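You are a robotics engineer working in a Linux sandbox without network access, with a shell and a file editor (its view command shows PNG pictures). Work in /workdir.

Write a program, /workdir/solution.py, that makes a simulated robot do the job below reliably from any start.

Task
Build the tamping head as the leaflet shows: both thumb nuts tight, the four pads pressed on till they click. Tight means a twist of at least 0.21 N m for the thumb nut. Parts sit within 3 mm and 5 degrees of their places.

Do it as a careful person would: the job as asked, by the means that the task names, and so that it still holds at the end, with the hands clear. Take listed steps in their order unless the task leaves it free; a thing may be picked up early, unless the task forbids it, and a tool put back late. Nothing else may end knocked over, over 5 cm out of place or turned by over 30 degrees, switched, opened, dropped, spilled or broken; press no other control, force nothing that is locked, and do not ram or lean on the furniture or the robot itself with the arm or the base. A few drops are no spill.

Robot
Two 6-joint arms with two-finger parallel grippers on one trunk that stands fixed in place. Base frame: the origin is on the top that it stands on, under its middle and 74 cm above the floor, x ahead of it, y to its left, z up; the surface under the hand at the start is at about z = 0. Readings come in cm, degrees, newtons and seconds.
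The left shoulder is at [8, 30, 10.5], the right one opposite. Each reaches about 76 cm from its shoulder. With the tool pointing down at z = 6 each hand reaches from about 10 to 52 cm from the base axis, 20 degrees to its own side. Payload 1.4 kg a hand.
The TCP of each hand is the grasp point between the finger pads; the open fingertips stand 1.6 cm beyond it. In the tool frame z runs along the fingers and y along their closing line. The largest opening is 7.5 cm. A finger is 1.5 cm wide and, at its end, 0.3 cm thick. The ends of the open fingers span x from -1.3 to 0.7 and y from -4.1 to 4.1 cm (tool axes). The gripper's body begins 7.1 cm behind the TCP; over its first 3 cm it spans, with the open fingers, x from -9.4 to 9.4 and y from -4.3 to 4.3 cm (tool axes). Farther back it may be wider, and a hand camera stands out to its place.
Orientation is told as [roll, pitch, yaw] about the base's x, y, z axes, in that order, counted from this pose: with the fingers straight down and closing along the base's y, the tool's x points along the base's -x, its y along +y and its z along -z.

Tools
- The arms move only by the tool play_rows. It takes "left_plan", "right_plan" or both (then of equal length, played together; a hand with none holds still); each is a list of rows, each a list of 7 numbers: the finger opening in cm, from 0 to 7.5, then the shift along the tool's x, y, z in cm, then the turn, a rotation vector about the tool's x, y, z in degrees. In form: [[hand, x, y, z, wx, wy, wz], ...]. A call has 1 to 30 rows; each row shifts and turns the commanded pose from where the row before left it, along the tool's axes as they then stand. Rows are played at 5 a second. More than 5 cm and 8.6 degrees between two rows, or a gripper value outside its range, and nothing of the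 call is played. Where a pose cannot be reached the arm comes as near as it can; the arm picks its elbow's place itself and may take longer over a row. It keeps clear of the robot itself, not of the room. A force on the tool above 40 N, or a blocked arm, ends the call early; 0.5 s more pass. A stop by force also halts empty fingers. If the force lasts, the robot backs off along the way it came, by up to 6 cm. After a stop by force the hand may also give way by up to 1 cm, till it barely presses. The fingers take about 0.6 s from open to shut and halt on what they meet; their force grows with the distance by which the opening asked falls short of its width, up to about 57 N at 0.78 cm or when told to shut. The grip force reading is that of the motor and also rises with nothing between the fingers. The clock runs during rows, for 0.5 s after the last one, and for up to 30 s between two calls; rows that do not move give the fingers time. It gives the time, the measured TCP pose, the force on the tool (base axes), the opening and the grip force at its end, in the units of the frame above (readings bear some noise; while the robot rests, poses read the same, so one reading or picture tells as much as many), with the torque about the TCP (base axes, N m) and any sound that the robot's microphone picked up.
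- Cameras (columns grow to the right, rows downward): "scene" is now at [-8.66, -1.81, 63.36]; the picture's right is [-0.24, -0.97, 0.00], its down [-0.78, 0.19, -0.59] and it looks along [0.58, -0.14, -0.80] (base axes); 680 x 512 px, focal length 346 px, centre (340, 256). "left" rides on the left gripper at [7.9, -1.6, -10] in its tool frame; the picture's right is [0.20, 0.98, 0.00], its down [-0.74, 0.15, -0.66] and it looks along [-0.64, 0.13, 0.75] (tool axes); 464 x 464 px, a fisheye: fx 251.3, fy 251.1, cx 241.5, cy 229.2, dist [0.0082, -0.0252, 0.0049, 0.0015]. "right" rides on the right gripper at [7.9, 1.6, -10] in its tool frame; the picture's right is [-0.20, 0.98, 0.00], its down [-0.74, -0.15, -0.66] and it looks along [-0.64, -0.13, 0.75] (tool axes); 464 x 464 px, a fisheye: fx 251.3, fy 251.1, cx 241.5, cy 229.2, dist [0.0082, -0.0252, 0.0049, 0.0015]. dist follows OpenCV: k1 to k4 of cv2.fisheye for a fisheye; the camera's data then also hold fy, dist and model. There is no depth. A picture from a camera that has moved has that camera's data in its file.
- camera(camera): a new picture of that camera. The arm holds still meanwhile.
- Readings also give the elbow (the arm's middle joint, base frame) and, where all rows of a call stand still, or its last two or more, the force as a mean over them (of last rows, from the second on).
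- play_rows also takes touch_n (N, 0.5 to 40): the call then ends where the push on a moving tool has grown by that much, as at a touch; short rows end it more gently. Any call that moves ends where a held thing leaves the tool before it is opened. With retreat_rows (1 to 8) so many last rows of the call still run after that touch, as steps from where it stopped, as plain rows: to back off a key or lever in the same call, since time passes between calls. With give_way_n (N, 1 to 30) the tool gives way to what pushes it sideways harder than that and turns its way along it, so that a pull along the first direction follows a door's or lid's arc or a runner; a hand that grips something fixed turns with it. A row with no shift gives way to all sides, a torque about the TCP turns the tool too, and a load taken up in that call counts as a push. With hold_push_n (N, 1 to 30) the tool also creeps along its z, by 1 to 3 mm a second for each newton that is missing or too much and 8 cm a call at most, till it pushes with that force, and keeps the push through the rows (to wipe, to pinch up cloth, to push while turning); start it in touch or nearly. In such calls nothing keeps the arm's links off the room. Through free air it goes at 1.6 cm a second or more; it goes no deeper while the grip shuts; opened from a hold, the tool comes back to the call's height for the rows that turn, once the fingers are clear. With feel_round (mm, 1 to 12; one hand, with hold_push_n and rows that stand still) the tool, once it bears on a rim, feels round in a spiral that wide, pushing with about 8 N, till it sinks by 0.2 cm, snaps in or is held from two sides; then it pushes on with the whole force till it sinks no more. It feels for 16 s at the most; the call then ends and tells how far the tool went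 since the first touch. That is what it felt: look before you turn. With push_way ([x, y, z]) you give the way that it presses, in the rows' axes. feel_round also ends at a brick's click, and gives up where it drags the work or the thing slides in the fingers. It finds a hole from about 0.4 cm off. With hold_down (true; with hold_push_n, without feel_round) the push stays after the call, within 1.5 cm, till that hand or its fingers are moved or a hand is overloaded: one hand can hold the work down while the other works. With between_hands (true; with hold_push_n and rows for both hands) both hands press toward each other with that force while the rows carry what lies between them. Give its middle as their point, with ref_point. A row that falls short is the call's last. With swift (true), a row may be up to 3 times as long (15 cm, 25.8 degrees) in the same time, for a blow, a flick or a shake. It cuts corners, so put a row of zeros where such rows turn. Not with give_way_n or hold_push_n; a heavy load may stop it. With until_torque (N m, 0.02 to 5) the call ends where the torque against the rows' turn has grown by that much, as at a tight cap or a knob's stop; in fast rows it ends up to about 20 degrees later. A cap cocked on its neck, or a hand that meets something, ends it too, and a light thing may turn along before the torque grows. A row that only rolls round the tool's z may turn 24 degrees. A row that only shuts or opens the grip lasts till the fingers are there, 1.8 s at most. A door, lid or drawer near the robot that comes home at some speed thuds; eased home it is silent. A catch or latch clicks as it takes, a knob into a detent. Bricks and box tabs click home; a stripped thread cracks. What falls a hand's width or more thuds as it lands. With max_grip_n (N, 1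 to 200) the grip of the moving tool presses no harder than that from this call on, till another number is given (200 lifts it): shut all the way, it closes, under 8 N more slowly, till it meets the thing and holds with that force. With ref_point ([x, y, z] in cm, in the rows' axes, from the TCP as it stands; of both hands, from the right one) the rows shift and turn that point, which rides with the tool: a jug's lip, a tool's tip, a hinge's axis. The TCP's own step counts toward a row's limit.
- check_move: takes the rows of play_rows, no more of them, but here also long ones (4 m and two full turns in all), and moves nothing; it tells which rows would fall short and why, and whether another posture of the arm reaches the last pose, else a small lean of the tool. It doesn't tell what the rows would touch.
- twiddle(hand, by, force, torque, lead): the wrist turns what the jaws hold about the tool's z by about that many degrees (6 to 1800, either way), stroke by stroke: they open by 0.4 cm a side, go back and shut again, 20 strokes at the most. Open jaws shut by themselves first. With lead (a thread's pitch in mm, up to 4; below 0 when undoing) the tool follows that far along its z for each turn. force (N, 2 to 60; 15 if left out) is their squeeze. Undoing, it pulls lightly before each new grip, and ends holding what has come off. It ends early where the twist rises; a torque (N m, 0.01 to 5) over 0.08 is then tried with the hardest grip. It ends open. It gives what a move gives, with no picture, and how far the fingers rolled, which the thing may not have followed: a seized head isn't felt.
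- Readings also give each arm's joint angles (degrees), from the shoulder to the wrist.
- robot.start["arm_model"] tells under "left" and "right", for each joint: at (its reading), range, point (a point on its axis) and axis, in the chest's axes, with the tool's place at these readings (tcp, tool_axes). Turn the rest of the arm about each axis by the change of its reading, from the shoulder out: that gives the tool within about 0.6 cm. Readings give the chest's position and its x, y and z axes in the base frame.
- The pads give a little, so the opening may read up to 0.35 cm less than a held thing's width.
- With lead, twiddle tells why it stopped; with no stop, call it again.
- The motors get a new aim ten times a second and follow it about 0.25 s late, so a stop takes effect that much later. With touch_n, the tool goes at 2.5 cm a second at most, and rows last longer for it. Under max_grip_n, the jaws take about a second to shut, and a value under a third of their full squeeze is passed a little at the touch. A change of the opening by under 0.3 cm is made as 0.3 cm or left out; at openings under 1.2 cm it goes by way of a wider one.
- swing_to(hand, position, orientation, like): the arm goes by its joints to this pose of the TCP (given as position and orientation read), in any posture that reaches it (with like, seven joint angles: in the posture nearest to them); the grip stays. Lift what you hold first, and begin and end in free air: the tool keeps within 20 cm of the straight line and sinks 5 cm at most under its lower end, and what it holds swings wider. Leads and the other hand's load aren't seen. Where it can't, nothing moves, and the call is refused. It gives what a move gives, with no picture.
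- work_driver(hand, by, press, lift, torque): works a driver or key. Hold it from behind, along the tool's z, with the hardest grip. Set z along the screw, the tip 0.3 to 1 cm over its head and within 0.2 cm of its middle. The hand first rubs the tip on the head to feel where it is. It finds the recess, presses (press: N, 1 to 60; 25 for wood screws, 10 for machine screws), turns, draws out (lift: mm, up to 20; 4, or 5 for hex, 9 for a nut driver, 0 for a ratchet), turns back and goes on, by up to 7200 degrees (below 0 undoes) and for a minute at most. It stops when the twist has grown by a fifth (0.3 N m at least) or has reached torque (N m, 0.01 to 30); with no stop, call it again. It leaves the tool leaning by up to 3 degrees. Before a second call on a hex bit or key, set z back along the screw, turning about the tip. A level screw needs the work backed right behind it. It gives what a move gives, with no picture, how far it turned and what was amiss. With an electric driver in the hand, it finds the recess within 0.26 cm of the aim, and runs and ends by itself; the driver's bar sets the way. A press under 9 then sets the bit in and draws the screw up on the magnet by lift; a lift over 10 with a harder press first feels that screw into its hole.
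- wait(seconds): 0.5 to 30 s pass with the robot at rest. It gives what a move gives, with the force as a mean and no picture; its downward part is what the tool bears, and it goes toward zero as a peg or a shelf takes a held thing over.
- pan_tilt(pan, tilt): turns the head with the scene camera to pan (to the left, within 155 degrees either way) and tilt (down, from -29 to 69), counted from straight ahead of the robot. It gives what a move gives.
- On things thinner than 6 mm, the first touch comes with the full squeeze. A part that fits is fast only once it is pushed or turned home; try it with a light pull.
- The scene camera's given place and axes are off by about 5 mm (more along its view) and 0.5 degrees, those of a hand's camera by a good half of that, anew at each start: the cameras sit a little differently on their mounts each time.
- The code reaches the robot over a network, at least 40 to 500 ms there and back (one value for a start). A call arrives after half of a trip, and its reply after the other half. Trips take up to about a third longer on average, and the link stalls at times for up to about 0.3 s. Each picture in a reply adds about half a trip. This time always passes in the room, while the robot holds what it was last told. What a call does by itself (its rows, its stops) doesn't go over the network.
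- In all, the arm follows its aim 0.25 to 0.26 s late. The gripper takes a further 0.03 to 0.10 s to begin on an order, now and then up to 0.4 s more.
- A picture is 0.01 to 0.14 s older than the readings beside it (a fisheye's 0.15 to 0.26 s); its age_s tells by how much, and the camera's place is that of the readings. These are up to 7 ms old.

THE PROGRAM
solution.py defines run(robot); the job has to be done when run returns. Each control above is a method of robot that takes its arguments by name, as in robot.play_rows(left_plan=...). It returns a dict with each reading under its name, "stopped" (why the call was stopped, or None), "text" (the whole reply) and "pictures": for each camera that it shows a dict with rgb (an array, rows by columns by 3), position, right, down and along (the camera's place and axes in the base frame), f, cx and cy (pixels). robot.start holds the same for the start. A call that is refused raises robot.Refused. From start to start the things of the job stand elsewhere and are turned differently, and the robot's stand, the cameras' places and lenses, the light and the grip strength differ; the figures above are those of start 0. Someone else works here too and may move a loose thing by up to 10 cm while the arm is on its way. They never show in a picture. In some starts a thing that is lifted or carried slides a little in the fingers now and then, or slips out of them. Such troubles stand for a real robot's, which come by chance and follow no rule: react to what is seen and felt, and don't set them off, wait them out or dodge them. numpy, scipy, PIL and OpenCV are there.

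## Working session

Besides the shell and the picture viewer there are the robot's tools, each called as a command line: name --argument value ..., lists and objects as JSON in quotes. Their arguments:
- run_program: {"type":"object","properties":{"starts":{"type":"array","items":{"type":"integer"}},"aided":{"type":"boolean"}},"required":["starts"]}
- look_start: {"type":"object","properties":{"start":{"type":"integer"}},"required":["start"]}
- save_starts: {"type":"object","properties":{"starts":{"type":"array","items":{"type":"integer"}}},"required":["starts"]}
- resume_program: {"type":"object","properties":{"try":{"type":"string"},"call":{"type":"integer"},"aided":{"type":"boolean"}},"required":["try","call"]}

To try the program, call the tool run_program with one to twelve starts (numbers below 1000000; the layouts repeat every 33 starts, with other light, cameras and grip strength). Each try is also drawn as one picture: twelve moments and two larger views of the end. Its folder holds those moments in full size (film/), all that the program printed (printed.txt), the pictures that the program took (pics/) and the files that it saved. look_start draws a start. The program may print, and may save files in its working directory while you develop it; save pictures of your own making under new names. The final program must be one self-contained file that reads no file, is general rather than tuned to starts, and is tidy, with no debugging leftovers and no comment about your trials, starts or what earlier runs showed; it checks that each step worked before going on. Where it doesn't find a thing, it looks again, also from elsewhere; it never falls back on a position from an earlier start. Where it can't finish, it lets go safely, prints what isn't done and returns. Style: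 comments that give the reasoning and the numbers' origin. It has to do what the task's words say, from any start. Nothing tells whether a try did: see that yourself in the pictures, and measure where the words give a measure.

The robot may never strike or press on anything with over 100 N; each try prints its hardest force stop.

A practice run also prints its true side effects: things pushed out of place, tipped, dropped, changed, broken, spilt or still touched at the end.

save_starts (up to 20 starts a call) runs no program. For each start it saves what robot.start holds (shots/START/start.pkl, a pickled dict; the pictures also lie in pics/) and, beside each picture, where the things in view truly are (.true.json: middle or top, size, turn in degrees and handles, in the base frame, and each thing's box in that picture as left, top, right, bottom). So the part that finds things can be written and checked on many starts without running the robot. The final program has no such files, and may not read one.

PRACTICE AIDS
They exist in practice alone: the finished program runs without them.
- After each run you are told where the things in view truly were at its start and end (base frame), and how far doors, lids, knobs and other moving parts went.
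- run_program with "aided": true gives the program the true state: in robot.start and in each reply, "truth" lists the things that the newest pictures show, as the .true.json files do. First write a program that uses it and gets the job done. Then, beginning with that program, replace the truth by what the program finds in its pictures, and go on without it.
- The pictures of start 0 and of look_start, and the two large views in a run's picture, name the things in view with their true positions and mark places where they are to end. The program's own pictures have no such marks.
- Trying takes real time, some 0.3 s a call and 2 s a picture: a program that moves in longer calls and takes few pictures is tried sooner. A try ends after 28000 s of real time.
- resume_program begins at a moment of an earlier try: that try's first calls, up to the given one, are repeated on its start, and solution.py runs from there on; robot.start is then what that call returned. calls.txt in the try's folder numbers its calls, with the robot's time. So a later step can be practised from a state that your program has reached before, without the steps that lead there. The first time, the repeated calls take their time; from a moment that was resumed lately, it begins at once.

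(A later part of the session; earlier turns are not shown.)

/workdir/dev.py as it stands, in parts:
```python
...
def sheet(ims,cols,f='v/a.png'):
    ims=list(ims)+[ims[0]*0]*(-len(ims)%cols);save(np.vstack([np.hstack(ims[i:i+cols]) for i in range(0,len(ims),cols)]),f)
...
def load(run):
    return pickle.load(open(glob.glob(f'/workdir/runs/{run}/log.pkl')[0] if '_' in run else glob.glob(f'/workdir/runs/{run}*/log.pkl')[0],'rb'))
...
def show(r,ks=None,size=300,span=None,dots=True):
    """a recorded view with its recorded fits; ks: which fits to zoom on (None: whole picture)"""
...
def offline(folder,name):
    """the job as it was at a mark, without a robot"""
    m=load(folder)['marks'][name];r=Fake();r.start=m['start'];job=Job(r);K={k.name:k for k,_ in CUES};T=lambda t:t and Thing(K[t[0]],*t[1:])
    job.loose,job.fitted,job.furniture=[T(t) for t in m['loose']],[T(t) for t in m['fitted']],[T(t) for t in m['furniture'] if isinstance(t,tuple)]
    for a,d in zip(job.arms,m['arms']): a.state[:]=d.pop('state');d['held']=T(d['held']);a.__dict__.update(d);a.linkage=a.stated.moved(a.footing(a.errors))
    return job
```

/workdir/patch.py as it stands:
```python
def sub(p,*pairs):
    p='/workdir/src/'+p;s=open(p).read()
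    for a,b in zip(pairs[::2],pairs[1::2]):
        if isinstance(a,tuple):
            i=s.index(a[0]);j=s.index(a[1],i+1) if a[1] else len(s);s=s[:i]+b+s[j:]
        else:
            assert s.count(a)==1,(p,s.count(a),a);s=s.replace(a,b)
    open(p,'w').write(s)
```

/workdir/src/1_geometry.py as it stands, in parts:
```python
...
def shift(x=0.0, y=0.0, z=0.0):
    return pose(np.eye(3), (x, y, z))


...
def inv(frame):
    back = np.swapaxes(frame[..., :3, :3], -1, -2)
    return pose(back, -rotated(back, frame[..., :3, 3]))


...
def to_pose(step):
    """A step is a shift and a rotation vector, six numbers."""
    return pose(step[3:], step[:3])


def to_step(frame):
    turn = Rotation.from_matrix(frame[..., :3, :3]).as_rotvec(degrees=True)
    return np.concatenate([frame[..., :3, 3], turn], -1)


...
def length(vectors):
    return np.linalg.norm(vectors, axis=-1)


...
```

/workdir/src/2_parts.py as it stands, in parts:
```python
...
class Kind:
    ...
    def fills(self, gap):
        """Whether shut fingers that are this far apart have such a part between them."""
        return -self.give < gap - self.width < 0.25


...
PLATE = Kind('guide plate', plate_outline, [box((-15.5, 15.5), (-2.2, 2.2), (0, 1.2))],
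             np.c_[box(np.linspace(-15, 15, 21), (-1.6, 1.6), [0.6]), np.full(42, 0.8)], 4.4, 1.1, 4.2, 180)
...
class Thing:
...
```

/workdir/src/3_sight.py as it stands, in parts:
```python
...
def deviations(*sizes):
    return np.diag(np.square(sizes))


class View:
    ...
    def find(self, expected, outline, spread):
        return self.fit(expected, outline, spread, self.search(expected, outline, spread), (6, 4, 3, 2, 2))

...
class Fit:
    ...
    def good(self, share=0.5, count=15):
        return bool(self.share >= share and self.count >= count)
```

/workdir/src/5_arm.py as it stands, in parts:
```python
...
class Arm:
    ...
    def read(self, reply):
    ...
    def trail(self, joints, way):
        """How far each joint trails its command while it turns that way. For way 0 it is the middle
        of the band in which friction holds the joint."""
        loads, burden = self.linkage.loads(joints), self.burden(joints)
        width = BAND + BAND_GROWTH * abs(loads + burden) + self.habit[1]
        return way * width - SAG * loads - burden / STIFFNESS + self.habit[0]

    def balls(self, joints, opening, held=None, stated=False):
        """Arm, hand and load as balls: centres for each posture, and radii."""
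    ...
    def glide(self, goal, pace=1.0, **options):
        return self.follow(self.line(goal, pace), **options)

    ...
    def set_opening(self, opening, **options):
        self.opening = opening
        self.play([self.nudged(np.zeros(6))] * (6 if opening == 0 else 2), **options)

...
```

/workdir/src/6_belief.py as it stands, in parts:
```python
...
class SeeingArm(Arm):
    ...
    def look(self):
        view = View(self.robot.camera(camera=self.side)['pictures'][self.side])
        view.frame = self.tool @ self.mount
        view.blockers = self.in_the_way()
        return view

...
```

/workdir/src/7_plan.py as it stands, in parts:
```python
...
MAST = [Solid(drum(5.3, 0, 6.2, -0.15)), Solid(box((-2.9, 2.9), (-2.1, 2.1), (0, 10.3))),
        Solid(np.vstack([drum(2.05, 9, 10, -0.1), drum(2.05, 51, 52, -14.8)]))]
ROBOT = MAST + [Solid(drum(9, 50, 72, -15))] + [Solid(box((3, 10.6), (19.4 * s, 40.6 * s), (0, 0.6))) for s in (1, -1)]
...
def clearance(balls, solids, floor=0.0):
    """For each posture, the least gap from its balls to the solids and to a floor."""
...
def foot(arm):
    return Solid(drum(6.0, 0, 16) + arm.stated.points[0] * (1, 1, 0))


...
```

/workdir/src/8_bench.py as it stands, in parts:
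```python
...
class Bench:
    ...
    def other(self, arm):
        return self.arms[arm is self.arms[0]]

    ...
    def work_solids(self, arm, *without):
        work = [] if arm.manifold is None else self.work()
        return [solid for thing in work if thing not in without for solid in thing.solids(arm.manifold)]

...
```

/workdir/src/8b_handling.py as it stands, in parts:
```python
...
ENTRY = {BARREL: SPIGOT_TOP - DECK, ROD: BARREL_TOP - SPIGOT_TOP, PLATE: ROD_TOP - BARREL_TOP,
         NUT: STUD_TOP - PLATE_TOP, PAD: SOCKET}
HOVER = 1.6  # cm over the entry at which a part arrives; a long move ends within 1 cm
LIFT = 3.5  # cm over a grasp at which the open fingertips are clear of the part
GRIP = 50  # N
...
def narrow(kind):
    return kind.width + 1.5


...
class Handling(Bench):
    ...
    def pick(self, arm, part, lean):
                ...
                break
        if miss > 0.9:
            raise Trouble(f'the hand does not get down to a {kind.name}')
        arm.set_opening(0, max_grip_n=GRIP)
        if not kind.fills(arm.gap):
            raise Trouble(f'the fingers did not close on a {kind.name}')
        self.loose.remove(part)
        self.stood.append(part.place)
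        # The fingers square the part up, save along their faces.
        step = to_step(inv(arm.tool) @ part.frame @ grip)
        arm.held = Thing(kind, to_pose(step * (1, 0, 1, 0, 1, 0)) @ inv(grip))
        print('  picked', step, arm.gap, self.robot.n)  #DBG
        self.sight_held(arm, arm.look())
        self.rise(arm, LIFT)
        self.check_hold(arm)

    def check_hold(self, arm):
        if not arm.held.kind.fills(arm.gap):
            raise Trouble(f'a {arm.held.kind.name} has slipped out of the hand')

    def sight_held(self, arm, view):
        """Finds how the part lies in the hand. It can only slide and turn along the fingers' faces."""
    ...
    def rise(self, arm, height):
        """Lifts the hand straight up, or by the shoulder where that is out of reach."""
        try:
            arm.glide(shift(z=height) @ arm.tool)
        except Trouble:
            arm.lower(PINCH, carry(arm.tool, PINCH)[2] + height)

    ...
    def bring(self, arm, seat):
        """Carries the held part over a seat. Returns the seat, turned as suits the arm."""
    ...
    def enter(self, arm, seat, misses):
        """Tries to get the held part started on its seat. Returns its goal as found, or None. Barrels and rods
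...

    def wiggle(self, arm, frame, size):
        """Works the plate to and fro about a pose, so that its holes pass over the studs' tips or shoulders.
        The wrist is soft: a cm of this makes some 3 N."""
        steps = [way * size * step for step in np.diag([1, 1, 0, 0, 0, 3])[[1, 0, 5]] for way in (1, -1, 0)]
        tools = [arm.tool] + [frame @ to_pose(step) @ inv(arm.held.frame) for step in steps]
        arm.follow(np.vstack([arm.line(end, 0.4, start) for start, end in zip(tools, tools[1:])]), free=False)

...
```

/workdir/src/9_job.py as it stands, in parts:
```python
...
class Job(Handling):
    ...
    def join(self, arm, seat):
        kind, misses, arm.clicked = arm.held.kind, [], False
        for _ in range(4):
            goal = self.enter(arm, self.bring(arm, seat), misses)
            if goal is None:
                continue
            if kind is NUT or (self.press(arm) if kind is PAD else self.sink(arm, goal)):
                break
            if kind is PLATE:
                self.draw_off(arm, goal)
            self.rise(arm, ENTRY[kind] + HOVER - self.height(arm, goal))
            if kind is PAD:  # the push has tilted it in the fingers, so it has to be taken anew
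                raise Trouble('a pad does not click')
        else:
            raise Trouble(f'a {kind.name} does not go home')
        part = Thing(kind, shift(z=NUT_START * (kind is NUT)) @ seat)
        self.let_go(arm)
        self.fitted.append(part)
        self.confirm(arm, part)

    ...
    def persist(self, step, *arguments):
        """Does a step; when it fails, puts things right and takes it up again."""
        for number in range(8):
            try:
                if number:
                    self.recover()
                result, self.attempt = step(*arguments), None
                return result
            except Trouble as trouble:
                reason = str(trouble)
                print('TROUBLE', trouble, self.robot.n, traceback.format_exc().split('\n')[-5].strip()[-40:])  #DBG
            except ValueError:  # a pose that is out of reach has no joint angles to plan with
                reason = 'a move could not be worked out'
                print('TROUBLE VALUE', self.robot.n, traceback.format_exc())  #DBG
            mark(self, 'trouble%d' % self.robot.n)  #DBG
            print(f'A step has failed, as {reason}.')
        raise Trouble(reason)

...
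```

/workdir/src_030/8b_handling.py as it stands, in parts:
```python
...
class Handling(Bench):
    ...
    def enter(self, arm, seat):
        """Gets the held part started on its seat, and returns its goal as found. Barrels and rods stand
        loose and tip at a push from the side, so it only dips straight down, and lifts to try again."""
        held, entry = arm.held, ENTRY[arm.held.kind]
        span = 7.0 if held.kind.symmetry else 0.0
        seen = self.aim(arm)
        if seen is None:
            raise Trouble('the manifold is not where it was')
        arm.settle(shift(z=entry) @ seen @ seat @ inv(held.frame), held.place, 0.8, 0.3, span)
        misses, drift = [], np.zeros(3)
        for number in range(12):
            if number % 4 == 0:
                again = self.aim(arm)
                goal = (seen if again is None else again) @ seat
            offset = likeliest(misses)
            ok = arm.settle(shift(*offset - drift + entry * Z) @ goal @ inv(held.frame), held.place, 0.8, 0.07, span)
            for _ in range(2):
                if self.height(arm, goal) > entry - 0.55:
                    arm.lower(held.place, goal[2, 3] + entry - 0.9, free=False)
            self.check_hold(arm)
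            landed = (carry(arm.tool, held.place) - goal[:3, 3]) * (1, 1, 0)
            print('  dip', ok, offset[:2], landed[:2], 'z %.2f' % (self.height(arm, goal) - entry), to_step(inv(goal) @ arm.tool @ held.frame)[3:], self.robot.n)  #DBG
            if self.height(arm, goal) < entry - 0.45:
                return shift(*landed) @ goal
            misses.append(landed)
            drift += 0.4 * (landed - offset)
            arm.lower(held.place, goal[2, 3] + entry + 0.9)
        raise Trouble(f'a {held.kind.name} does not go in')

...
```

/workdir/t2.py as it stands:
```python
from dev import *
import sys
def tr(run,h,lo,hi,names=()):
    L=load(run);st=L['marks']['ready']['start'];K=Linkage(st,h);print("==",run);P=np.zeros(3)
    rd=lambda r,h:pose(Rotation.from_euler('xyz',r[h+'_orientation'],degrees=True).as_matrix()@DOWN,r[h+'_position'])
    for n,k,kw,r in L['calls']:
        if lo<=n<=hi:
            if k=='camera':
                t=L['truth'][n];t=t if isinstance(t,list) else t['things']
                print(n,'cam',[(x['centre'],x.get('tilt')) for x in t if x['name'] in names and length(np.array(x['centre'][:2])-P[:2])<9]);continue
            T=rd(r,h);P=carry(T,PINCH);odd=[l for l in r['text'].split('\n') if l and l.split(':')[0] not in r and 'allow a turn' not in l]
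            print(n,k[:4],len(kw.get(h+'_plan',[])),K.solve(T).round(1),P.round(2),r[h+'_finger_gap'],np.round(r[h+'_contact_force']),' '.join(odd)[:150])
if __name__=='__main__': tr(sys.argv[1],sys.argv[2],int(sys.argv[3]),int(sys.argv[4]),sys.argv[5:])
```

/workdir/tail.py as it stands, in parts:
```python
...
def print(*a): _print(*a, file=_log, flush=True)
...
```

```bash
cd /workdir; awk '/TEST W 398/,/trouble406/' runs/048_start113/log.txt | cut -c1-250; grep "plan guide" runs/048_start113/log.txt; python t2.py 048_start113 left 397 412 "guide plate" | cut -c1-260; python - <<'EOF'
from dev import *
L=load('048_start113')
V=[r for r in L['views'] if 398<=r['n']<=420]
print([r['n'] for r in V])
sheet([show(r,size=464) for r in V[:3]],3)
EOF
grep -h -B3 "TROUBLE.*slipped out" runs/0[34]*/log.txt | grep -v "^--" | cut -c1-110 | tail -80
```

```text
TEST W 398
  aside [85, 85, 85, np.int64(0), np.int64(0)]
  held [-0.01 -0.   -0.49 -0.1  -0.05 -0.06] 0.94 248
TROUBLE a guide plate has slipped out of the hand 406 ~~~~~~~~~~~~~~~^^^^^
MARK trouble406 call 406
plan guide plate 2.0 left [28.25 31.  ] 0 10 0.0
== 048_start113
397 cam []
398 play 5 [34.8 20.9 73.7 82.4 95.2 79.5] [34.74  6.82 13.93] 4.36 [-4.  2. -6.] 
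399 play 14 [33.1  8.9 89.7 78.4 95.1 77.9] [31.04 10.5  13.61] 4.36 [ 3. -4. -3.] 
400 cam [([31.0, 10.7, 12.2], 0)]
401 play 12 [35.2 19.4 77.2 79.4 95.1 78.8] [34.5   6.67 13.34] 4.36 [-3.  4. -7.] 
402 play 6 [35.2 19.4 77.1 79.8 95.8 79. ] [34.51  6.91 13.34] 4.36 [ 1.  1. -4.] 
403 play 6 [35.2 19.4 77.1 79.5 95.7 79.1] [34.59  6.8  13.35] 4.36 [ 2. -0. -4.] 
404 play 12 [35.1 21.2 77.  79.8 95.3 79. ] [34.52  6.75 12.27] 0.5 [ 0.  1. -0.] 
405 swin 0 [35.  21.2 76.9 79.9 95.1 79. ] [34.52  6.75 12.33] 0.0 [ 0. -0. -2.] 
406 play 10 [35.1 21.7 77.1 79.7 95.1 79. ] [34.51  6.7  11.97] 0.0 [-4.  4. -3.] 
407 play 2 [35.1 21.7 77.1 79.8 95.1 78.9] [34.5   6.69 11.98] 0.0 [ 1. -0. -0.] 
408 play 2 [35.1 21.7 77.1 79.8 95.1 79. ] [34.49  6.69 11.99] 1.51 [ 2. -1.  0.] 
409 play 30 [22.9  0.1 90.  62.8 69.7 61.3] [34.49  7.52 21.86] 1.51 [ 0. -0.  4.] 
410 play 14 [22.8  7.2 96.6 59.3 57.4 97.7] [34.89  3.66 17.82] 1.51 [ 0. -0.  2.] 
411 cam [([34.5, 7.3, 9.1], 6)]
412 play 25 [-15.5 -25.5  55.   67.7  91.7  -0.4] [26.73 36.31 51.23] 1.51 [ 2. -2. -4.] 
[400, 411]
plan piston rod 7.2 left [75.5 41. ] 60 [20. -6.  0.]
  picked [ 0.15 -0.06  0.18  0.75 -0.13 -0.08] 1.09 297
  held [-0.06 -0.03  0.07 -0.09 -1.9   0.02] 0.84 43
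TROUBLE a piston rod has slipped out of the hand 300 ~~~~~~~~~~~~~~~^^^^^
plan piston rod 2.2 left [46.33 -1.5 ] 20 3.0
  picked [-0.14  0.04 -0.11 -0.01 -0.4  -0.07] 1.09 202
  held [-0.16  0.16  0.14  1.44  1.56 -0.02] 0.84 43
TROUBLE a piston rod has slipped out of the hand 205 ~~~~~~~~~~~~~~~^^^^^
plan piston rod 3.3 left [59.   46.75] 30 -9.0
  picked [ 0.03 -0.11  0.11  0.21 -0.2  -0.21] 1.12 248
  held [-0.24 -0.11  0.14 -0.7   1.62  0.02] 0.85 45
TROUBLE a piston rod has slipped out of the hand 251 ~~~~~~~~~~~~~~~^^^^^
plan piston rod 2.2 left [54.83 26.  ] 20 9.0
  picked [ 0.17 -0.01 -0.08 -0.27  0.31  0.05] 1.09 159
  held [-0.02  0.1   0.01  0.33 -0.94 -0.09] 0.90 46
TROUBLE a piston rod has slipped out of the hand 162 ~~~~~~~~~~~~~~~^^^^^
plan barrel 5.2 left [75.83 16.17] 0 60 (array([ 26., -18.]), 0)
  picked [ 0.11 -0.09  0.27 -0.15 -0.11 -0.04] 3.0 141
  held [ 0.11 -0.04  0.07 -0.14 -0.32  0.01] 0.95 52
TROUBLE a barrel has slipped out of the hand 144 ~~~~~~~~~~~~~~~^^^^^
plan piston rod 7.2 left [71. 35.] 0 50 (array([40.,  0.]), 0)
  picked [-0.12 -0.08 -0.   -0.02 -0.25 -0.22] 1.1 340
  held [ 0.15 -0.03 -0.15  0.08 -1.73  0.04] 0.64 34
TROUBLE a piston rod has slipped out of the hand 343 ~~~~~~~~~~~~~~~^^^^^
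plan thumb nut 4.6 right [25.67 -9.5 ] 0 10 -13.8
  picked [-0.05  0.04  0.01 -0.29 -0.56  0.05] 2.83 473
  held [ 0.01  0.    0.04 -0.02 -0.02  0.  ] 1.00 39
TROUBLE a thumb nut has slipped out of the hand 476 ~~~~~~~~~~~~~~~^^^^^
plan thumb nut 4.7 right [16.31 -7.73] 0 10 -13.8
  picked [ 0.01  0.06 -0.07 -0.12 -0.11 -0.36] 2.8 497
  held [ 0.01  0.02  0.02 -0.02  0.01  0.  ] 1.00 38
TROUBLE a thumb nut has slipped out of the hand 500 ~~~~~~~~~~~~~~~^^^^^
plan piston rod 2.1 left [26.14 26.42] 0 10 9.0
  picked [-0.    0.08  0.03  0.12  0.22  0.27] 1.09 395
  held [ 0.01  0.01 -0.04  0.24  0.14 -0.01] 0.91 49
TROUBLE a piston rod has slipped out of the hand 398 ~~~~~~~~~~~~~~~^^^^^
plan guide plate 0.7 right [31.94 17.9 ] 0 20 0.0
  picked [ 0.01 -0.09  0.02 -0.2  -0.25  0.2 ] 4.38 681
  held [-0.01 -0.02  0.    0.14 -0.2   0.15] 0.64 183
TROUBLE a guide plate has slipped out of the hand 684 ~~~~~~~~~~~~~~~^^^^^
plan barrel 0.2 left [44. 48.] 0 10 -3.0
  picked [ 0.03  0.    0.02  0.15  0.07 -0.01] 3.06 106
  held [-0.04 -0.01 -0.11 -0.04  0.27 -0.01] 0.97 39
TROUBLE a barrel has slipped out of the hand 109 ~~~~~~~~~~~~~~~^^^^^
plan barrel 0.2 left [48.05 38.08] 0 10 9.0
  picked [ 0.12 -0.08 -0.    0.45  0.51 -0.1 ] 3.05 316
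  held [-0.02  0.04 -0.06  0.09 -0.36 -0.04] 1.00 38
TROUBLE a barrel has slipped out of the hand 319 ~~~~~~~~~~~~~~~^^^^^
plan piston rod 2.2 left [47.57 46.88] 0 20 3.0
  picked [ 0.05  0.01 -0.09 -0.3   0.49  0.01] 1.08 396
  held [-0.17 -0.13  0.13 -1.16  1.49 -0.01] 0.85 44
TROUBLE a piston rod has slipped out of the hand 399 ~~~~~~~~~~~~~~~^^^^^
plan piston rod 2.5 left [47.47 46.72] 0 20 -3.0
  picked [-0.17 -0.07 -0.17  0.32 -0.42 -0.1 ] 1.1 383
  held [-0.   -0.03 -0.04  0.13 -0.59  0.03] 0.84 43
TROUBLE a piston rod has slipped out of the hand 386 ~~~~~~~~~~~~~~~^^^^^
plan piston rod 3.6 left [34.21 31.74] 0 30 9.0
  picked [-0.08  0.01 -0.07  0.31 -0.5   0.19] 1.11 245
  held [-0.01  0.02 -0.06  0.08 -0.08 -0.02] 0.88 45
TROUBLE a piston rod has slipped out of the hand 248 ~~~~~~~~~~~~~~~^^^^^
plan piston rod 1.9 left [42.43 41.28] 0 10 3.0
  picked [-0.11  0.01  0.06  0.05 -0.02  0.12] 1.11 214
  held [-0.17 -0.14  0.12 -1.41  1.7   0.  ] 0.81 44
TROUBLE a piston rod has slipped out of the hand 217 ~~~~~~~~~~~~~~~^^^^^
plan guide plate 0.8 left [34.   23.25] 0 10 0.0
  picked [-0.04 -0.09 -0.07  0.1   0.05 -0.17] 4.38 333
  held [-0.03 -0.04 -0.02 -0.02  0.3   0.12] 0.78 199
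TROUBLE a guide plate has slipped out of the hand 336 ~~~~~~~~~~~~~~~^^^^^
plan piston rod 2.5 right [ 30.12 -24.33] 0 20 -9.0
  picked [ 0.05  0.03 -0.04 -0.09  0.82 -0.06] 1.06 343
  held [-0.03 -0.05  0.05 -0.06 -0.54  0.04] 0.86 44
TROUBLE a piston rod has slipped out of the hand 346 ~~~~~~~~~~~~~~~^^^^^
plan piston rod 1.9 right [19.34  9.89] 0 10 -3.0
  picked [ 0.06  0.07  0.03  0.22  0.02 -0.1 ] 1.08 191
  held [-0.02  0.03 -0.01  0.65 -0.14 -0.02] 0.85 44
TROUBLE a piston rod has slipped out of the hand 194 ~~~~~~~~~~~~~~~^^^^^
TEST W 398
  aside [85, 85, 85, np.int64(0), np.int64(0)]
  held [-0.01 -0.   -0.49 -0.1  -0.05 -0.06] 0.94 248
TROUBLE a guide plate has slipped out of the hand 406 ~~~~~~~~~~~~~~~^^^^^
```

View /workdir/v/a.png

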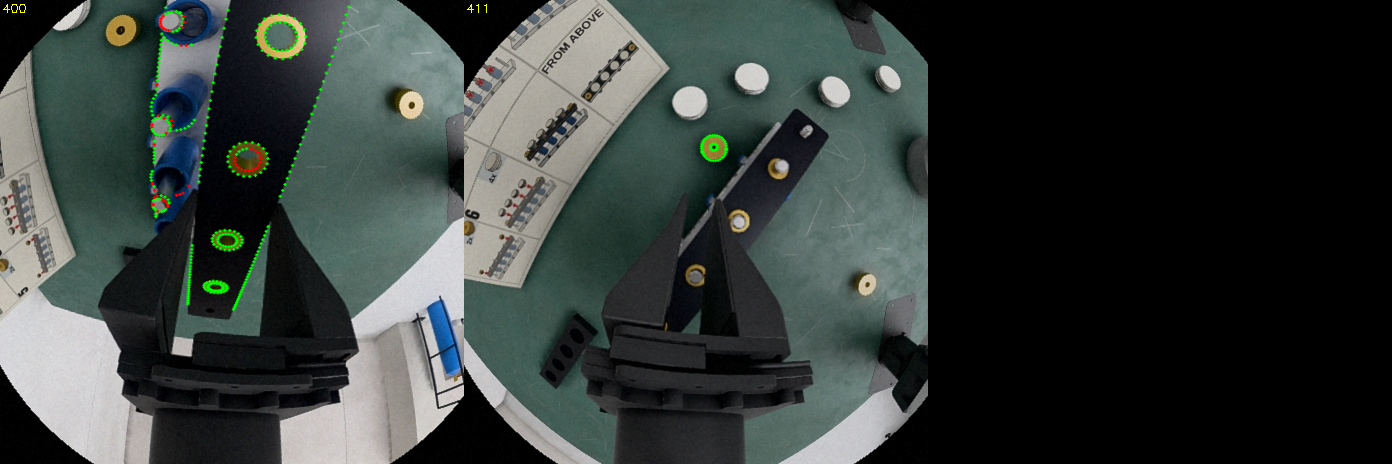

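```bash
cd /workdir && python - <<'EOF'
import re,glob
n=0
for f in sorted(glob.glob('runs/04[3-8]_start*/log.txt')):
    kind=None
    for l in open(f):
        if l.startswith('plan'): kind=re.match(r'plan (\D*)',l).group(1);n+=1
        m=re.match(r'  held \[(.*?)\]',l)
        if m:
            v=[float(x) for x in m.group(1).split()]
            if v[2]<-0.3: print(f[5:-8],kind,v[:3],end=' | ')
print(n)
EOF
for s in 203 206 208; do echo == $s; grep -B4 "^TROUBLE" runs/047_start$s/log.txt | grep -v "^MARK\|held\|^A step" | cut -c1-260; done
```

```text
043_start102 pad  [0.09, 0.03, -0.36] | 043_start114 thumb nut  [-0.06, -0.04, -0.45] | 043_start114 thumb nut  [-0.03, 0.04, -0.42] | 043_start114 pad  [-0.36, 0.08, -0.43] | 043_start127 barrel  [0.49, -0.22, -0.31] | 043_start147 barrel  [0.02, -0.03, -0.39] | 043_start147 barrel  [-0.04, 0.07, -0.33] | 044_start164 guide plate  [-0.02, -0.0, -0.39] | 044_start164 thumb nut  [-0.01, 0.01, -0.31] | 045_start168 barrel  [-0.13, -0.06, -1.01] | 047_start203 barrel  [-0.1, 0.12, -0.41] | 047_start203 guide plate  [0.05, 0.0, -0.53] | 047_start206 pad  [0.08, 0.08, -0.37] | 047_start206 pad  [0.03, 0.05, -0.39] | 048_start113 guide plate  [-0.01, -0.0, -0.49] | 758
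== 203
  dip [0. 0.] [ 0.12 -0.15] z -0.58 press 0.02 [ 0.47  0.31 -0.23] 117
  inspect True [-0.16 -0.15 -0.15  2.13 -0.04 -0.03] 0.93 65
plan barrel 1.0 right [23.17 21.67] 0 20 -9.0
TROUBLE the right hand cannot get there 126 ^^^^^^^^^^^^^^^^^^^^^^^^^^^^^^^^^^^^^^^^
--
plan piston rod 1.9 right [19.34  9.89] 0 10 -3.0
  picked [ 0.06  0.07  0.03  0.22  0.02 -0.1 ] 1.08 191
TROUBLE a piston rod has slipped out of the hand 194 ~~~~~~~~~~~~~~~^^^^^
== 206
  inspect True [-0.08  0.02  0.02 -0.14 -0.09  0.  ] 0.98 55
plan pad 4.4 left [  6.92 -15.33] 0 30 3.0
  #696 swing_to REFUSED it found no way there; nothing moved
TROUBLE the way to a place is barred 696 ^^^^^^^^^^^^^^^^^^^^^^^^^^^^^^^^^^^^^^^^
  #697 swing_to REFUSED it found no way there; nothing moved
plan pad 3.9 right [  6.84 -15.09] 0 40 3.0
TROUBLE the way to a place is barred 709 ^^^^^^^^^^^^^^^^^^^^^^^^^^^^^^^^^^^^^^^^
plan pad 5.4 left [  7.1  -15.31] 0 20 3.0
TROUBLE the hand does not get down to a pad 728 ~~~~~~~~~^^^^^^^^^^^^^^^^^
plan pad 6.5 left [  6.85 -15.16] 0 -10 3.0
TROUBLE the left arm was stopped on its way 737 ~~~~~~~~~~~^^^^^^^^^^^^^^^^^^
== 208
  inspect True [ 0.01  0.01  0.01 -0.03  0.13 -0.  ] 0.84 21
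plan piston rod 2.5 right [51.01 -2.18] 0 20 -9.0
  rests piston rod 0 -> 0 0.82 247
TROUBLE a piston rod is not between the fingers 250 ~~~~~~~~~^^^^^^^^^^^^^^^^^
--
  aside [np.int64(85), 85, 85, 85, np.int64(0), np.int64(84), np.int64(0)]
find manifold [-0.38  0.66  0.19 -0.01  0.23  0.7 ] 0.9404761904761905
TROUBLE the manifold is not where it was 302 nter(arm, self.bring(arm, seat), misses)
```

```bash
cd /workdir && awk '/MARK pad1/,/MARK pad0/' runs/047_start206/log.txt | grep -v "^MARK\|held\|^A step\|press" | cut -c1-330; python t2.py 047_start206 left 690 697 | cut -c1-260;python t2.py 047_start206 right 704 710 | cut -c1-260; python t2.py 047_start206 left 720 738 | cut -c1-260; python - <<'EOF'
from dev import *
L=load('047_start206')
for n,k,kw,r in L['calls']:
    if r.get('stopped') and 680<n<760: print(n,r['stopped'][:300])
EOF
grep -c TROUBLE runs/0*_start{8,140,173}/log.txt
```

```text
plan pad 4.4 left [  6.92 -15.33] 0 30 3.0
  #696 swing_to REFUSED it found no way there; nothing moved
TROUBLE the way to a place is barred 696 ^^^^^^^^^^^^^^^^^^^^^^^^^^^^^^^^^^^^^^^^
  #697 swing_to REFUSED it found no way there; nothing moved
plan pad 3.9 right [  6.84 -15.09] 0 40 3.0
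TROUBLE the way to a place is barred 709 ^^^^^^^^^^^^^^^^^^^^^^^^^^^^^^^^^^^^^^^^
plan pad 5.4 left [  7.1  -15.31] 0 20 3.0
TROUBLE the hand does not get down to a pad 728 ~~~~~~~~~^^^^^^^^^^^^^^^^^
plan pad 6.5 left [  6.85 -15.16] 0 -10 3.0
TROUBLE the left arm was stopped on its way 737 ~~~~~~~~~~~^^^^^^^^^^^^^^^^^^
plan pad 7.2 right [  6.79 -15.1 ] 0 -30 (array([ 28., -20.]), 0)
  picked [-0.03 -0.09  0.11  0.43  0.33  0.54] 3.45 751
  down [-0.06  0.08  0.63 -0.36  0.08  0.35] 0.06115018789955218
  down [ 0.04  0.07 -0.08 -0.33  0.1   0.4 ] -0.08255543003929056
  down [ 0.04  0.07 -0.12 -0.27  0.17  0.55] 0.7112382105064072
plan pad 0.7 left [ 27.98 -19.92] 0 20 3.0
  picked [ 0.1  -0.26  0.29  0.37  0.74 -0.1 ] 3.48 779
  #792 heard snap
  inspect True [-0.03  0.01  0.01  0.18  0.09 -0.  ] 0.93 52
== 047_start206
690 play 24 [ 84.7  27.2  72.6  61.5  66.4 -50.6] [  6.15 -14.77  11.36] 6.79 [-0. -1.  3.] 
691 cam []
692 swin 0 [ 84.7  27.1  72.7  61.4  66.4 -50.5] [  6.17 -14.78  11.37] 6.79 [ 0. -2.  1.] 
693 play 8 [ 84.4  29.   82.9  48.4  66.4 -50.6] [  6.51 -15.7    5.72] 6.79 [0. 0. 2.] 
694 cam []
695 play 8 [ 84.3  29.3  83.6  47.6  66.4 -50.5] [  6.52 -15.69   5.18] 6.79 [-0. -0.  2.] 
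== 047_start206
704 cam []
705 swin 0 [  60.6  -33.7  133.    80.1   50.  -103.5] [  5.71 -14.1   10.9 ] 6.77 [ 1.  1. -0.] 
706 play 12 [  59.   -26.   141.7   69.6   49.3 -105.3] [  6.13 -13.7    5.6 ] 5.71 [-0.  1.  2.] 
707 cam []
708 play 9 [  59.8  -28.3  146.    62.1   49.5 -104.5] [  6.5  -12.82   4.24] 5.7 [5. 1. 5.] 
709 swin 0 [  59.6  -28.4  146.1   62.1   49.4 -104.6] [  6.55 -12.8    4.25] 5.7 [1. 1. 2.] 
710 play 6 [  59.7  -29.7  143.4   66.    49.5 -104.5] [  6.48 -12.93   5.67] 5.71 [-0. -1. -3.] 
== 047_start206
720 play 8 [ 88.6  32.1  81.5  46.   80.6 -29. ] [  6.32 -16.11   3.79] 6.79 [ 1. -5. -0.] 
721 cam []
722 play 6 [ 88.6  32.2  81.4  46.   81.1 -29.2] [  6.46 -16.12   3.74] 6.79 [ 0. -1.  1.] 
723 play 10 [ 88.7  32.2  81.4  46.   81.3 -29.2] [  6.47 -16.12   3.72] 6.79 [1. 3. 0.] 
724 swin 0 [ 88.7  32.2  81.4  46.1  81.3 -29.1] [  6.48 -16.12   3.74] 6.79 [ 0. -2. -0.] 
725 play 10 [ 88.7  32.2  81.5  46.   81.3 -29.1] [  6.47 -16.11   3.71] 6.79 [ 0.  3. -1.] 
726 swin 0 [ 88.6  32.1  81.5  45.9  81.2 -29.1] [  6.49 -16.12   3.74] 6.79 [ 1. -4.  0.] 
727 play 10 [ 88.6  32.2  81.5  46.   81.3 -29.2] [  6.54 -16.11   3.7 ] 6.79 [ 1. -2.  2.] 
728 swin 0 [ 88.6  32.2  81.4  46.   81.3 -29.2] [  6.53 -16.11   3.72] 6.79 [ 1. -3.  0.] 
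729 play 6 [ 88.5  31.3  78.5  49.3  81.2 -29.2] [  6.57 -16.25   5.65] 6.79 [-0.  1. -3.] 
730 play 6 [ 88.5  30.9  75.5  52.5  81.3 -29.2] [  6.59 -16.27   7.25] 6.79 [-0.  1. -2.] 
731 play 0 [ 88.6  30.6  75.1  52.6  81.2 -29.2] [  6.52 -16.4    7.68] 6.79 [-0. -2. -0.] 
732 play 30 [80.4  3.3 71.6 71.4 88.6 27.6] [ 9.63 -6.14 26.21] 6.79 [-1.  3. -5.] 
733 play 22 [80.5 38.  55.3 81.1 80.8 91.2] [  6.59 -16.05  11.99] 6.79 [-1.  4. -1.] 
734 cam []
735 swin 0 [80.6 37.9 55.4 81.  80.8 91.2] [  6.45 -16.05  12.04] 6.79 [-0.  1. -0.] 
736 play 7 [80.5 40.5 60.9 76.5 80.7 91.2] [  6.49 -15.89   7.66] 5.67 [-0. -1.  2.] 
737 swin 0 [80.6 40.5 60.8 76.4 80.7 91.2] [  6.41 -15.97   7.71] 5.67 [ 2. -3.  1.] 
738 play 30 [21.2 -0.7 57.6 70.7 87.6 35.6] [38.81 13.79 37.45] 5.67 [ 1. -1.  0.] 
runs/036_start8/log.txt:7
runs/040_start8/log.txt:18
runs/041_start8/log.txt:7
runs/044_start140/log.txt:1
runs/045_start173/log.txt:2
```

```bash
cd /workdir && python - <<'EOF'
from dev import *
L=load('047_start206')
for n,k,kw,r in L['calls']:
    if n in (695,708,723,736): print(n,[l for l in r['text'].split('\n') if 'reach' in l])
job=offline('047_start206','trouble696')
st=L['marks']['ready']['start']
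for n,k,kw,r in L['calls']:
    if n in (695,708,723,736):
        a=job.arms['right_plan' in kw];a.read(r);a.command=a.reading;o=r[a.side+'_finger_gap']
        b=a.balls(a.reading+a.trail(a.reading,1),o,stated=True);ot=job.other(a);ot.read(r)
        sh=ot.stated.points[0];c,rad=b
        d=length((c-sh)[:,:2])-rad;i=np.argmin(np.where(c[:,2]-rad<17,d,99))
        print(n,'mast',clearance(b,MAST,-9).round(2),'foot',clearance(b,[foot(ot)],-9).round(2),'plates',clearance(b,ROBOT[-2:],-9).round(2),'nearest ball',c[i],rad[i],d[i].round(2),'other',ot.reading.round(0))
V=[r for r in L['views'] if r['n'] in (694,707,721,734)]
sheet([show(r,size=400) for r in V],4)
EOF
grep -h "^TROUBLE\|plan pad" runs/04[45]_start{140,173}/log.txt | cut -c1-100
```

```text
695 ["left hand out of reach, approached as far as the arm can: row 2 (row 2: the arm would meet the robot's body; short by 0.5 cm and 0.0 degrees)"]
708 ["right hand out of reach, approached as far as the arm can: row 5 (row 5: the arm would meet the robot's body; short by 0.5 cm and 1.0 degrees)"]
723 ["left hand out of reach, approached as far as the arm can: row 2 (row 2: the arm would meet the robot's body; short by 0.7 cm and 1.0 degrees)"]
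736 ["left hand out of reach, approached as far as the arm can: row 3 (row 3: the arm would meet the robot's body; short by 2.2 cm and 1.0 degrees)"]
695 mast 4.0 foot 1.72 plates 2.04 nearest ball [  7.01 -20.93  14.97] 1.4000000000000001 7.73 other [ -1. -25.  54.  66.  90.  -1.]
708 mast 4.0 foot 4.0 plates 2.52 nearest ball [  5.57 -10.5   14.32] 1.3 39.19 other [-15. -25.  55.  67.  92.   1.]
723 mast 4.0 foot 0.91 plates 1.69 nearest ball [  7.75 -21.96  13.08] 1.4000000000000001 6.83 other [ 60. -25.  55.  65.  90.  -1.]
736 mast 4.0 foot 3.32 plates 4.0 nearest ball [  8.11 -19.31  14.47] 1.4000000000000001 9.5 other [ 14. -25.  55.  66.  90.  -1.]
plan pad 0.1 left [21.27 -0.01] 0 10 -3.0
plan pad 0.6 right [ 26.07 -21.06] 0 20 -9.0
plan pad 1.0 left [ 19.94 -14.69] 0 20 9.0
plan pad 4.0 right [  6.88 -15.16] 0 40 3.0
TROUBLE the way to a place is barred 687 ^^^^^^^^^^^^^^^^^^^^^^^^^^^^^^^^^^^^^^^^
plan pad 4.4 left [  7.19 -15.4 ] 0 20 3.0
plan pad 0.1 left [21.29 -0.  ] 0 10 -3.0
plan pad 0.5 left [ 26.12 -21.1 ] 0 20 9.0
plan pad 0.6 right [ 19.54 -14.35] 0 20 -9.0
plan pad 4.3 left [  7.05 -15.36] 0 30 3.0
TROUBLE the way to a place is barred 741 ^^^^^^^^^^^^^^^^^^^^^^^^^^^^^^^^^^^^^^^^
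plan pad 4.7 right [  6.83 -15.3 ] 0 40 3.0
TROUBLE the way to a place is barred 751 ^^^^^^^^^^^^^^^^^^^^^^^^^^^^^^^^^^^^^^^^
plan pad 5.3 left [  7.17 -15.26] 0 20 3.0
```

View /workdir/v/a.png

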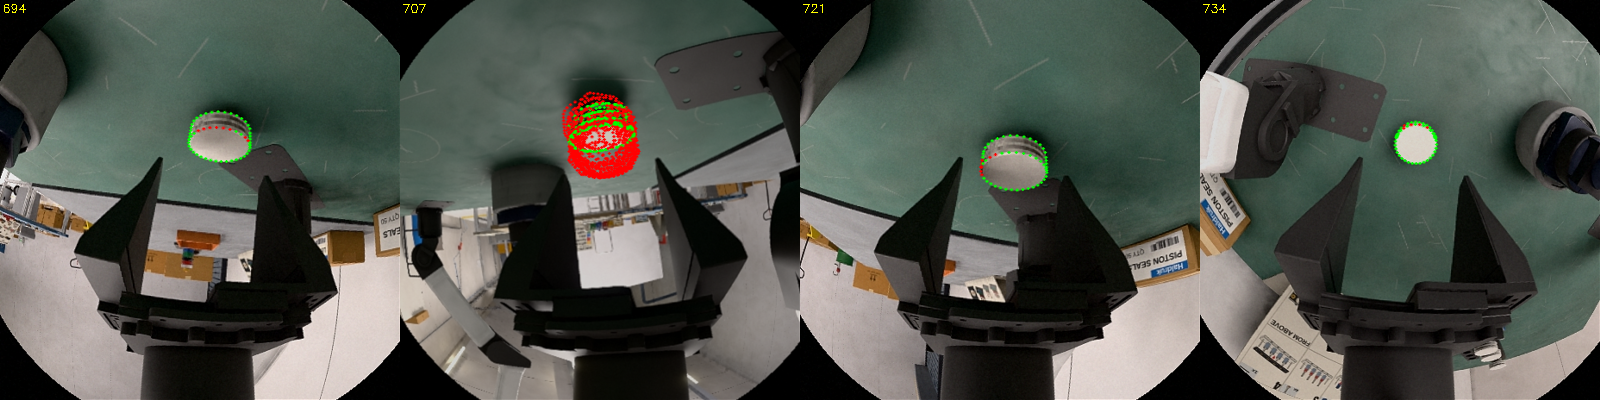

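```bash
cd /workdir && cp -r src src_048 && python - <<'EOF'
from patch import sub
sub('8b_handling.py',
'''    def wiggle(self, arm, frame, size):''',
'''    def regrip(self, arm, seat, grip):
        """A part that has left the fingers over its seat may have landed on it. Takes hold of it there
        and returns its goal."""
        kind, goal, entry = arm.held.kind, arm.manifold @ seat, ENTRY[arm.held.kind]
        arm.set_opening(narrow(kind))
        self.rise(arm, max((goal @ grip - arm.tool)[2, 3] + entry + HOVER, 0.5))
        arm.glide(shift(z=entry + HOVER) @ goal @ grip)
        view = arm.look()
        view.blockers += self.work_solids(arm)
        fit = view.find(shift(z=entry / 2) @ goal, kind.outline, deviations(0.3, 0.3, 0.4 * entry, 2, 3, 1))
        print('  regrip', kind.name, to_step(inv(goal) @ fit.frame), '%.2f %d' % (fit.share, fit.count), self.robot.n)  #DBG
        if fit.good(0.55, 12) and length((fit.frame - goal)[:2, 3]) < 0.75:
            arm.glide(fit.frame @ grip, 0.4)
            arm.set_opening(0, max_grip_n=GRIP)
            self.take_hold(arm, Thing(kind, fit.frame), grip)
        self.check_hold(arm)
        return goal

    def wiggle(self, arm, frame, size):''',
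('''        # The fingers square the part up''','''    def check_hold'''),
'''        self.take_hold(arm, part, grip)
        self.rise(arm, LIFT)
        self.check_hold(arm)

    def take_hold(self, arm, part, grip):
        """Notes how a part lies in the fingers that have just shut. They square it up, save along their faces."""
        step = to_step(inv(arm.tool) @ part.frame @ grip)
        print('  picked', step, arm.gap, self.robot.n)  #DBG
        arm.held = Thing(part.kind, to_pose(step * (1, 0, 1, 0, 1, 0)) @ inv(grip))
        self.sight_held(arm, arm.look())

''')
sub('9_job.py',
'''        kind, misses, arm.clicked = arm.held.kind, [], False
        for _ in range(4):
            goal = self.enter(arm, self.bring(arm, seat), misses)
''',
'''        kind, grip, misses, arm.clicked = arm.held.kind, inv(arm.held.frame), [], False
        for _ in range(4):
            turned = self.bring(arm, seat)
            try:
                goal = self.enter(arm, turned, misses)
            except Trouble:
                if kind.fills(arm.gap):
                    raise
                goal = self.regrip(arm, turned, grip)
''',
'''            if kind is PLATE:
                self.draw_off''','''            if kind is PLATE and kind.fills(arm.gap):
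                self.draw_off''',
'for number in range(8):\n            try:','for number in range(12):\n            try:')
EOF
git diff --no-index --stat src_048 src | tail -1; sed -n '/def pick/,/def check_hold/p' src/8b_handling.py | tail -28; grep -n "find_manifold" src/*.py
```

```text
                self.rise(arm, 2.5)
                self.track(arm, part, tool)
                raise Trouble(f'a {kind.name} is not between the fingers')
            arm.settle(part.frame @ grip, PINCH, 1.0, within, span)
        height = carry(part.frame @ grip, PINCH)[2]
        for _ in range(3):
            arm.lower(PINCH, height)
            if (miss := abs(carry(arm.tool, PINCH)[2] - height)) < 0.17:
                break
        if miss > 0.9:
            raise Trouble(f'the hand does not get down to a {kind.name}')
        arm.set_opening(0, max_grip_n=GRIP)
        if not kind.fills(arm.gap):
            raise Trouble(f'the fingers did not close on a {kind.name}')
        self.loose.remove(part)
        self.stood.append(part.place)
        self.take_hold(arm, part, grip)
        self.rise(arm, LIFT)
        self.check_hold(arm)

    def take_hold(self, arm, part, grip):
        """Notes how a part lies in the fingers that have just shut. They square it up, save along their faces."""
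        step = to_step(inv(arm.tool) @ part.frame @ grip)
        print('  picked', step, arm.gap, self.robot.n)  #DBG
        arm.held = Thing(part.kind, to_pose(step * (1, 0, 1, 0, 1, 0)) @ inv(grip))
        self.sight_held(arm, arm.look())

    def check_hold(self, arm):
src/8_bench.py:164:    def find_manifold(self):
src/8b_handling.py:352:            self.find_manifold()
src/9_job.py:273:            self.find_manifold()bash: git: command not found
```

```bash
cd /workdir && ./build.sh && python lint.py; wc -l solution.py; ls; cat e11.py; cat e0.py; cat build.sh
```

```text
once: []
unused in manifold_outline {'eye'}
unused in leaflet_outline {'eye'}
undefined: set()
2418 lines
2417 solution.py
__pycache__
build.sh
cal2.py
cal3.py
cal_lib.py
chk.py
dev.py
dry.py
dryf.py
e0.py
e1.py
e10.py
e11.py
e2.py
e3.py
e4.py
e5.py
e6.py
e7.py
e8.py
e9.py
e_nop.py
fd.py
final_046.py
fits.pkl
flip.py
furn.pkl
furn2.pkl
lg.sh
lint.py
mont.py
nl.sh
old
olddev.py
p1.py
p2.py
patch.py
pics
pl.py
probe.pkl
runs
shots
solution.py
spots.pkl
src
src_030
src_032
src_036
src_038
src_039
src_040
src_040a
src_041
src_043
src_044
src_045
src_046
src_048
start0
t.py
t2.py
t3.py
tail.py
v
why.py
def true_of(robot, names):
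    t = LOG['truth'][max(LOG['truth'])]; t = t if isinstance(t, list) else t['things']
    return [(x['name'][:5], x['centre'], x.get('yaw'), x.get('tilt')) for x in t if x['name'] in names]
def main(robot):
    job = Job(robot); job.persist(job.get_ready); job.fit_all(BARREL); job.fit_all(ROD)
    rng = np.random.default_rng(robot.n); seat = SEATS[PLATE][0]; real_join = job.join; todo = list('NSBWSBNS')
    def join(arm, target):
        while todo:
            mode = todo.pop(0); print('TEST', mode, robot.n)
            s = job.bring(arm, seat); end = rng.choice([-9, 9]); wrong = np.eye(4)
            if mode in 'BW': wrong = shift(end) @ pose((0, 0, rng.choice([-1, 1]) * 0.75)) @ shift(-end)
            if mode == 'W': job.slant = lambda *a: 0.0
            goal = job.enter(arm, s @ wrong, [])
            if mode == 'W':
                del job.slant
                if goal is None:
                    goal = arm.manifold @ s @ wrong
                    arm.settle(shift(z=3.25) @ goal @ inv(arm.held.frame), arm.held.place, 0.8, 0.07, 7.0)
                    arm.lower(arm.held.place, goal[2, 3] + 2.3, free=False)
            if goal is None: print('RESULT', mode, 'no entry'); continue
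            true_goal = goal @ inv(wrong)
            if mode == 'S': goal = goal @ to_pose(rng.normal(0, 1, 6) * (0.2, 0.2, 0, 0, 0, 0.5))
            else: goal = true_goal
            ok = job.sink(arm, goal); sl = job.slant(arm, goal)
            print('RESULT', mode, ok, 'h %.2f slant %.2f' % (job.height(arm, goal), sl), true_of(robot, ['guide plate', 'air manifold']))
            job.draw_off(arm, true_goal)
            print('OFF', true_of(robot, ['guide plate', 'air manifold', 'piston rod']))
            job.rise(arm, ENTRY[PLATE] + HOVER - job.height(arm, goal))
        real_join(arm, target)
    job.join = join
    tries = [0]
    def step():
        tries[0] += 1
        if tries[0] > 3: raise RuntimeError('enough')
        job.fit(PLATE, 0)
    job.persist(step); job.persist(job.withdraw); job.head_view(0, 50); mark(job, 'end')

#!/bin/bash
# build.sh -> final solution.py ; build.sh exp.py -> with the dev harness and an experiment
cd /workdir
if [ -n "$1" ]; then cat src/[0-9]*.py tail.py "$@" > solution.py; else cat src/[0-9]*.py | grep -v '#DBG$' > solution.py; fi
python -m py_compile solution.py
```

```bash
cd /workdir && diff -r src_048 src; wc -l src/*
```

```text
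diff -r src_048/8b_handling.py src/8b_handling.py
250c250,255
<         # The fingers square the part up, save along their faces.
---
>         self.take_hold(arm, part, grip)
>         self.rise(arm, LIFT)
>         self.check_hold(arm)
> 
>     def take_hold(self, arm, part, grip):
>         """Notes how a part lies in the fingers that have just shut. They square it up, save along their faces."""
252d256
<         arm.held = Thing(kind, to_pose(step * (1, 0, 1, 0, 1, 0)) @ inv(grip))
253a258
>         arm.held = Thing(part.kind, to_pose(step * (1, 0, 1, 0, 1, 0)) @ inv(grip))
255,256d259
<         self.rise(arm, LIFT)
<         self.check_hold(arm)
376a380,397
> 
>     def regrip(self, arm, seat, grip):
>         """A part that has left the fingers over its seat may have landed on it. Takes hold of it there
>         and returns its goal."""
>         kind, goal, entry = arm.held.kind, arm.manifold @ seat, ENTRY[arm.held.kind]
>         arm.set_opening(narrow(kind))
>         self.rise(arm, max((goal @ grip - arm.tool)[2, 3] + entry + HOVER, 0.5))
>         arm.glide(shift(z=entry + HOVER) @ goal @ grip)
>         view = arm.look()
>         view.blockers += self.work_solids(arm)
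>         fit = view.find(shift(z=entry / 2) @ goal, kind.outline, deviations(0.3, 0.3, 0.4 * entry, 2, 3, 1))
>         print('  regrip', kind.name, to_step(inv(goal) @ fit.frame), '%.2f %d' % (fit.share, fit.count), self.robot.n)  #DBG
>         if fit.good(0.55, 12) and length((fit.frame - goal)[:2, 3]) < 0.75:
>             arm.glide(fit.frame @ grip, 0.4)
>             arm.set_opening(0, max_grip_n=GRIP)
>             self.take_hold(arm, Thing(kind, fit.frame), grip)
>         self.check_hold(arm)
>         return goal
diff -r src_048/9_job.py src/9_job.py
46c46
<         kind, misses, arm.clicked = arm.held.kind, [], False
---
>         kind, grip, misses, arm.clicked = arm.held.kind, inv(arm.held.frame), [], False
48c48,54
<             goal = self.enter(arm, self.bring(arm, seat), misses)
---
>             turned = self.bring(arm, seat)
>             try:
>                 goal = self.enter(arm, turned, misses)
>             except Trouble:
>                 if kind.fills(arm.gap):
>                     raise
>                 goal = self.regrip(arm, turned, grip)
53c59
<             if kind is PLATE:
---
>             if kind is PLATE and kind.fills(arm.gap):
246c252
<         for number in range(8):
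---
>         for number in range(12):
   147 src/1_geometry.py
   266 src/2_parts.py
   163 src/3_sight.py
   115 src/3b_spot.py
   150 src/4_linkage.py
   255 src/5_arm.py
   105 src/6_belief.py
   198 src/7_plan.py
   273 src/8_bench.py
   460 src/8b_handling.py
   317 src/9_job.py
  2449 total
```

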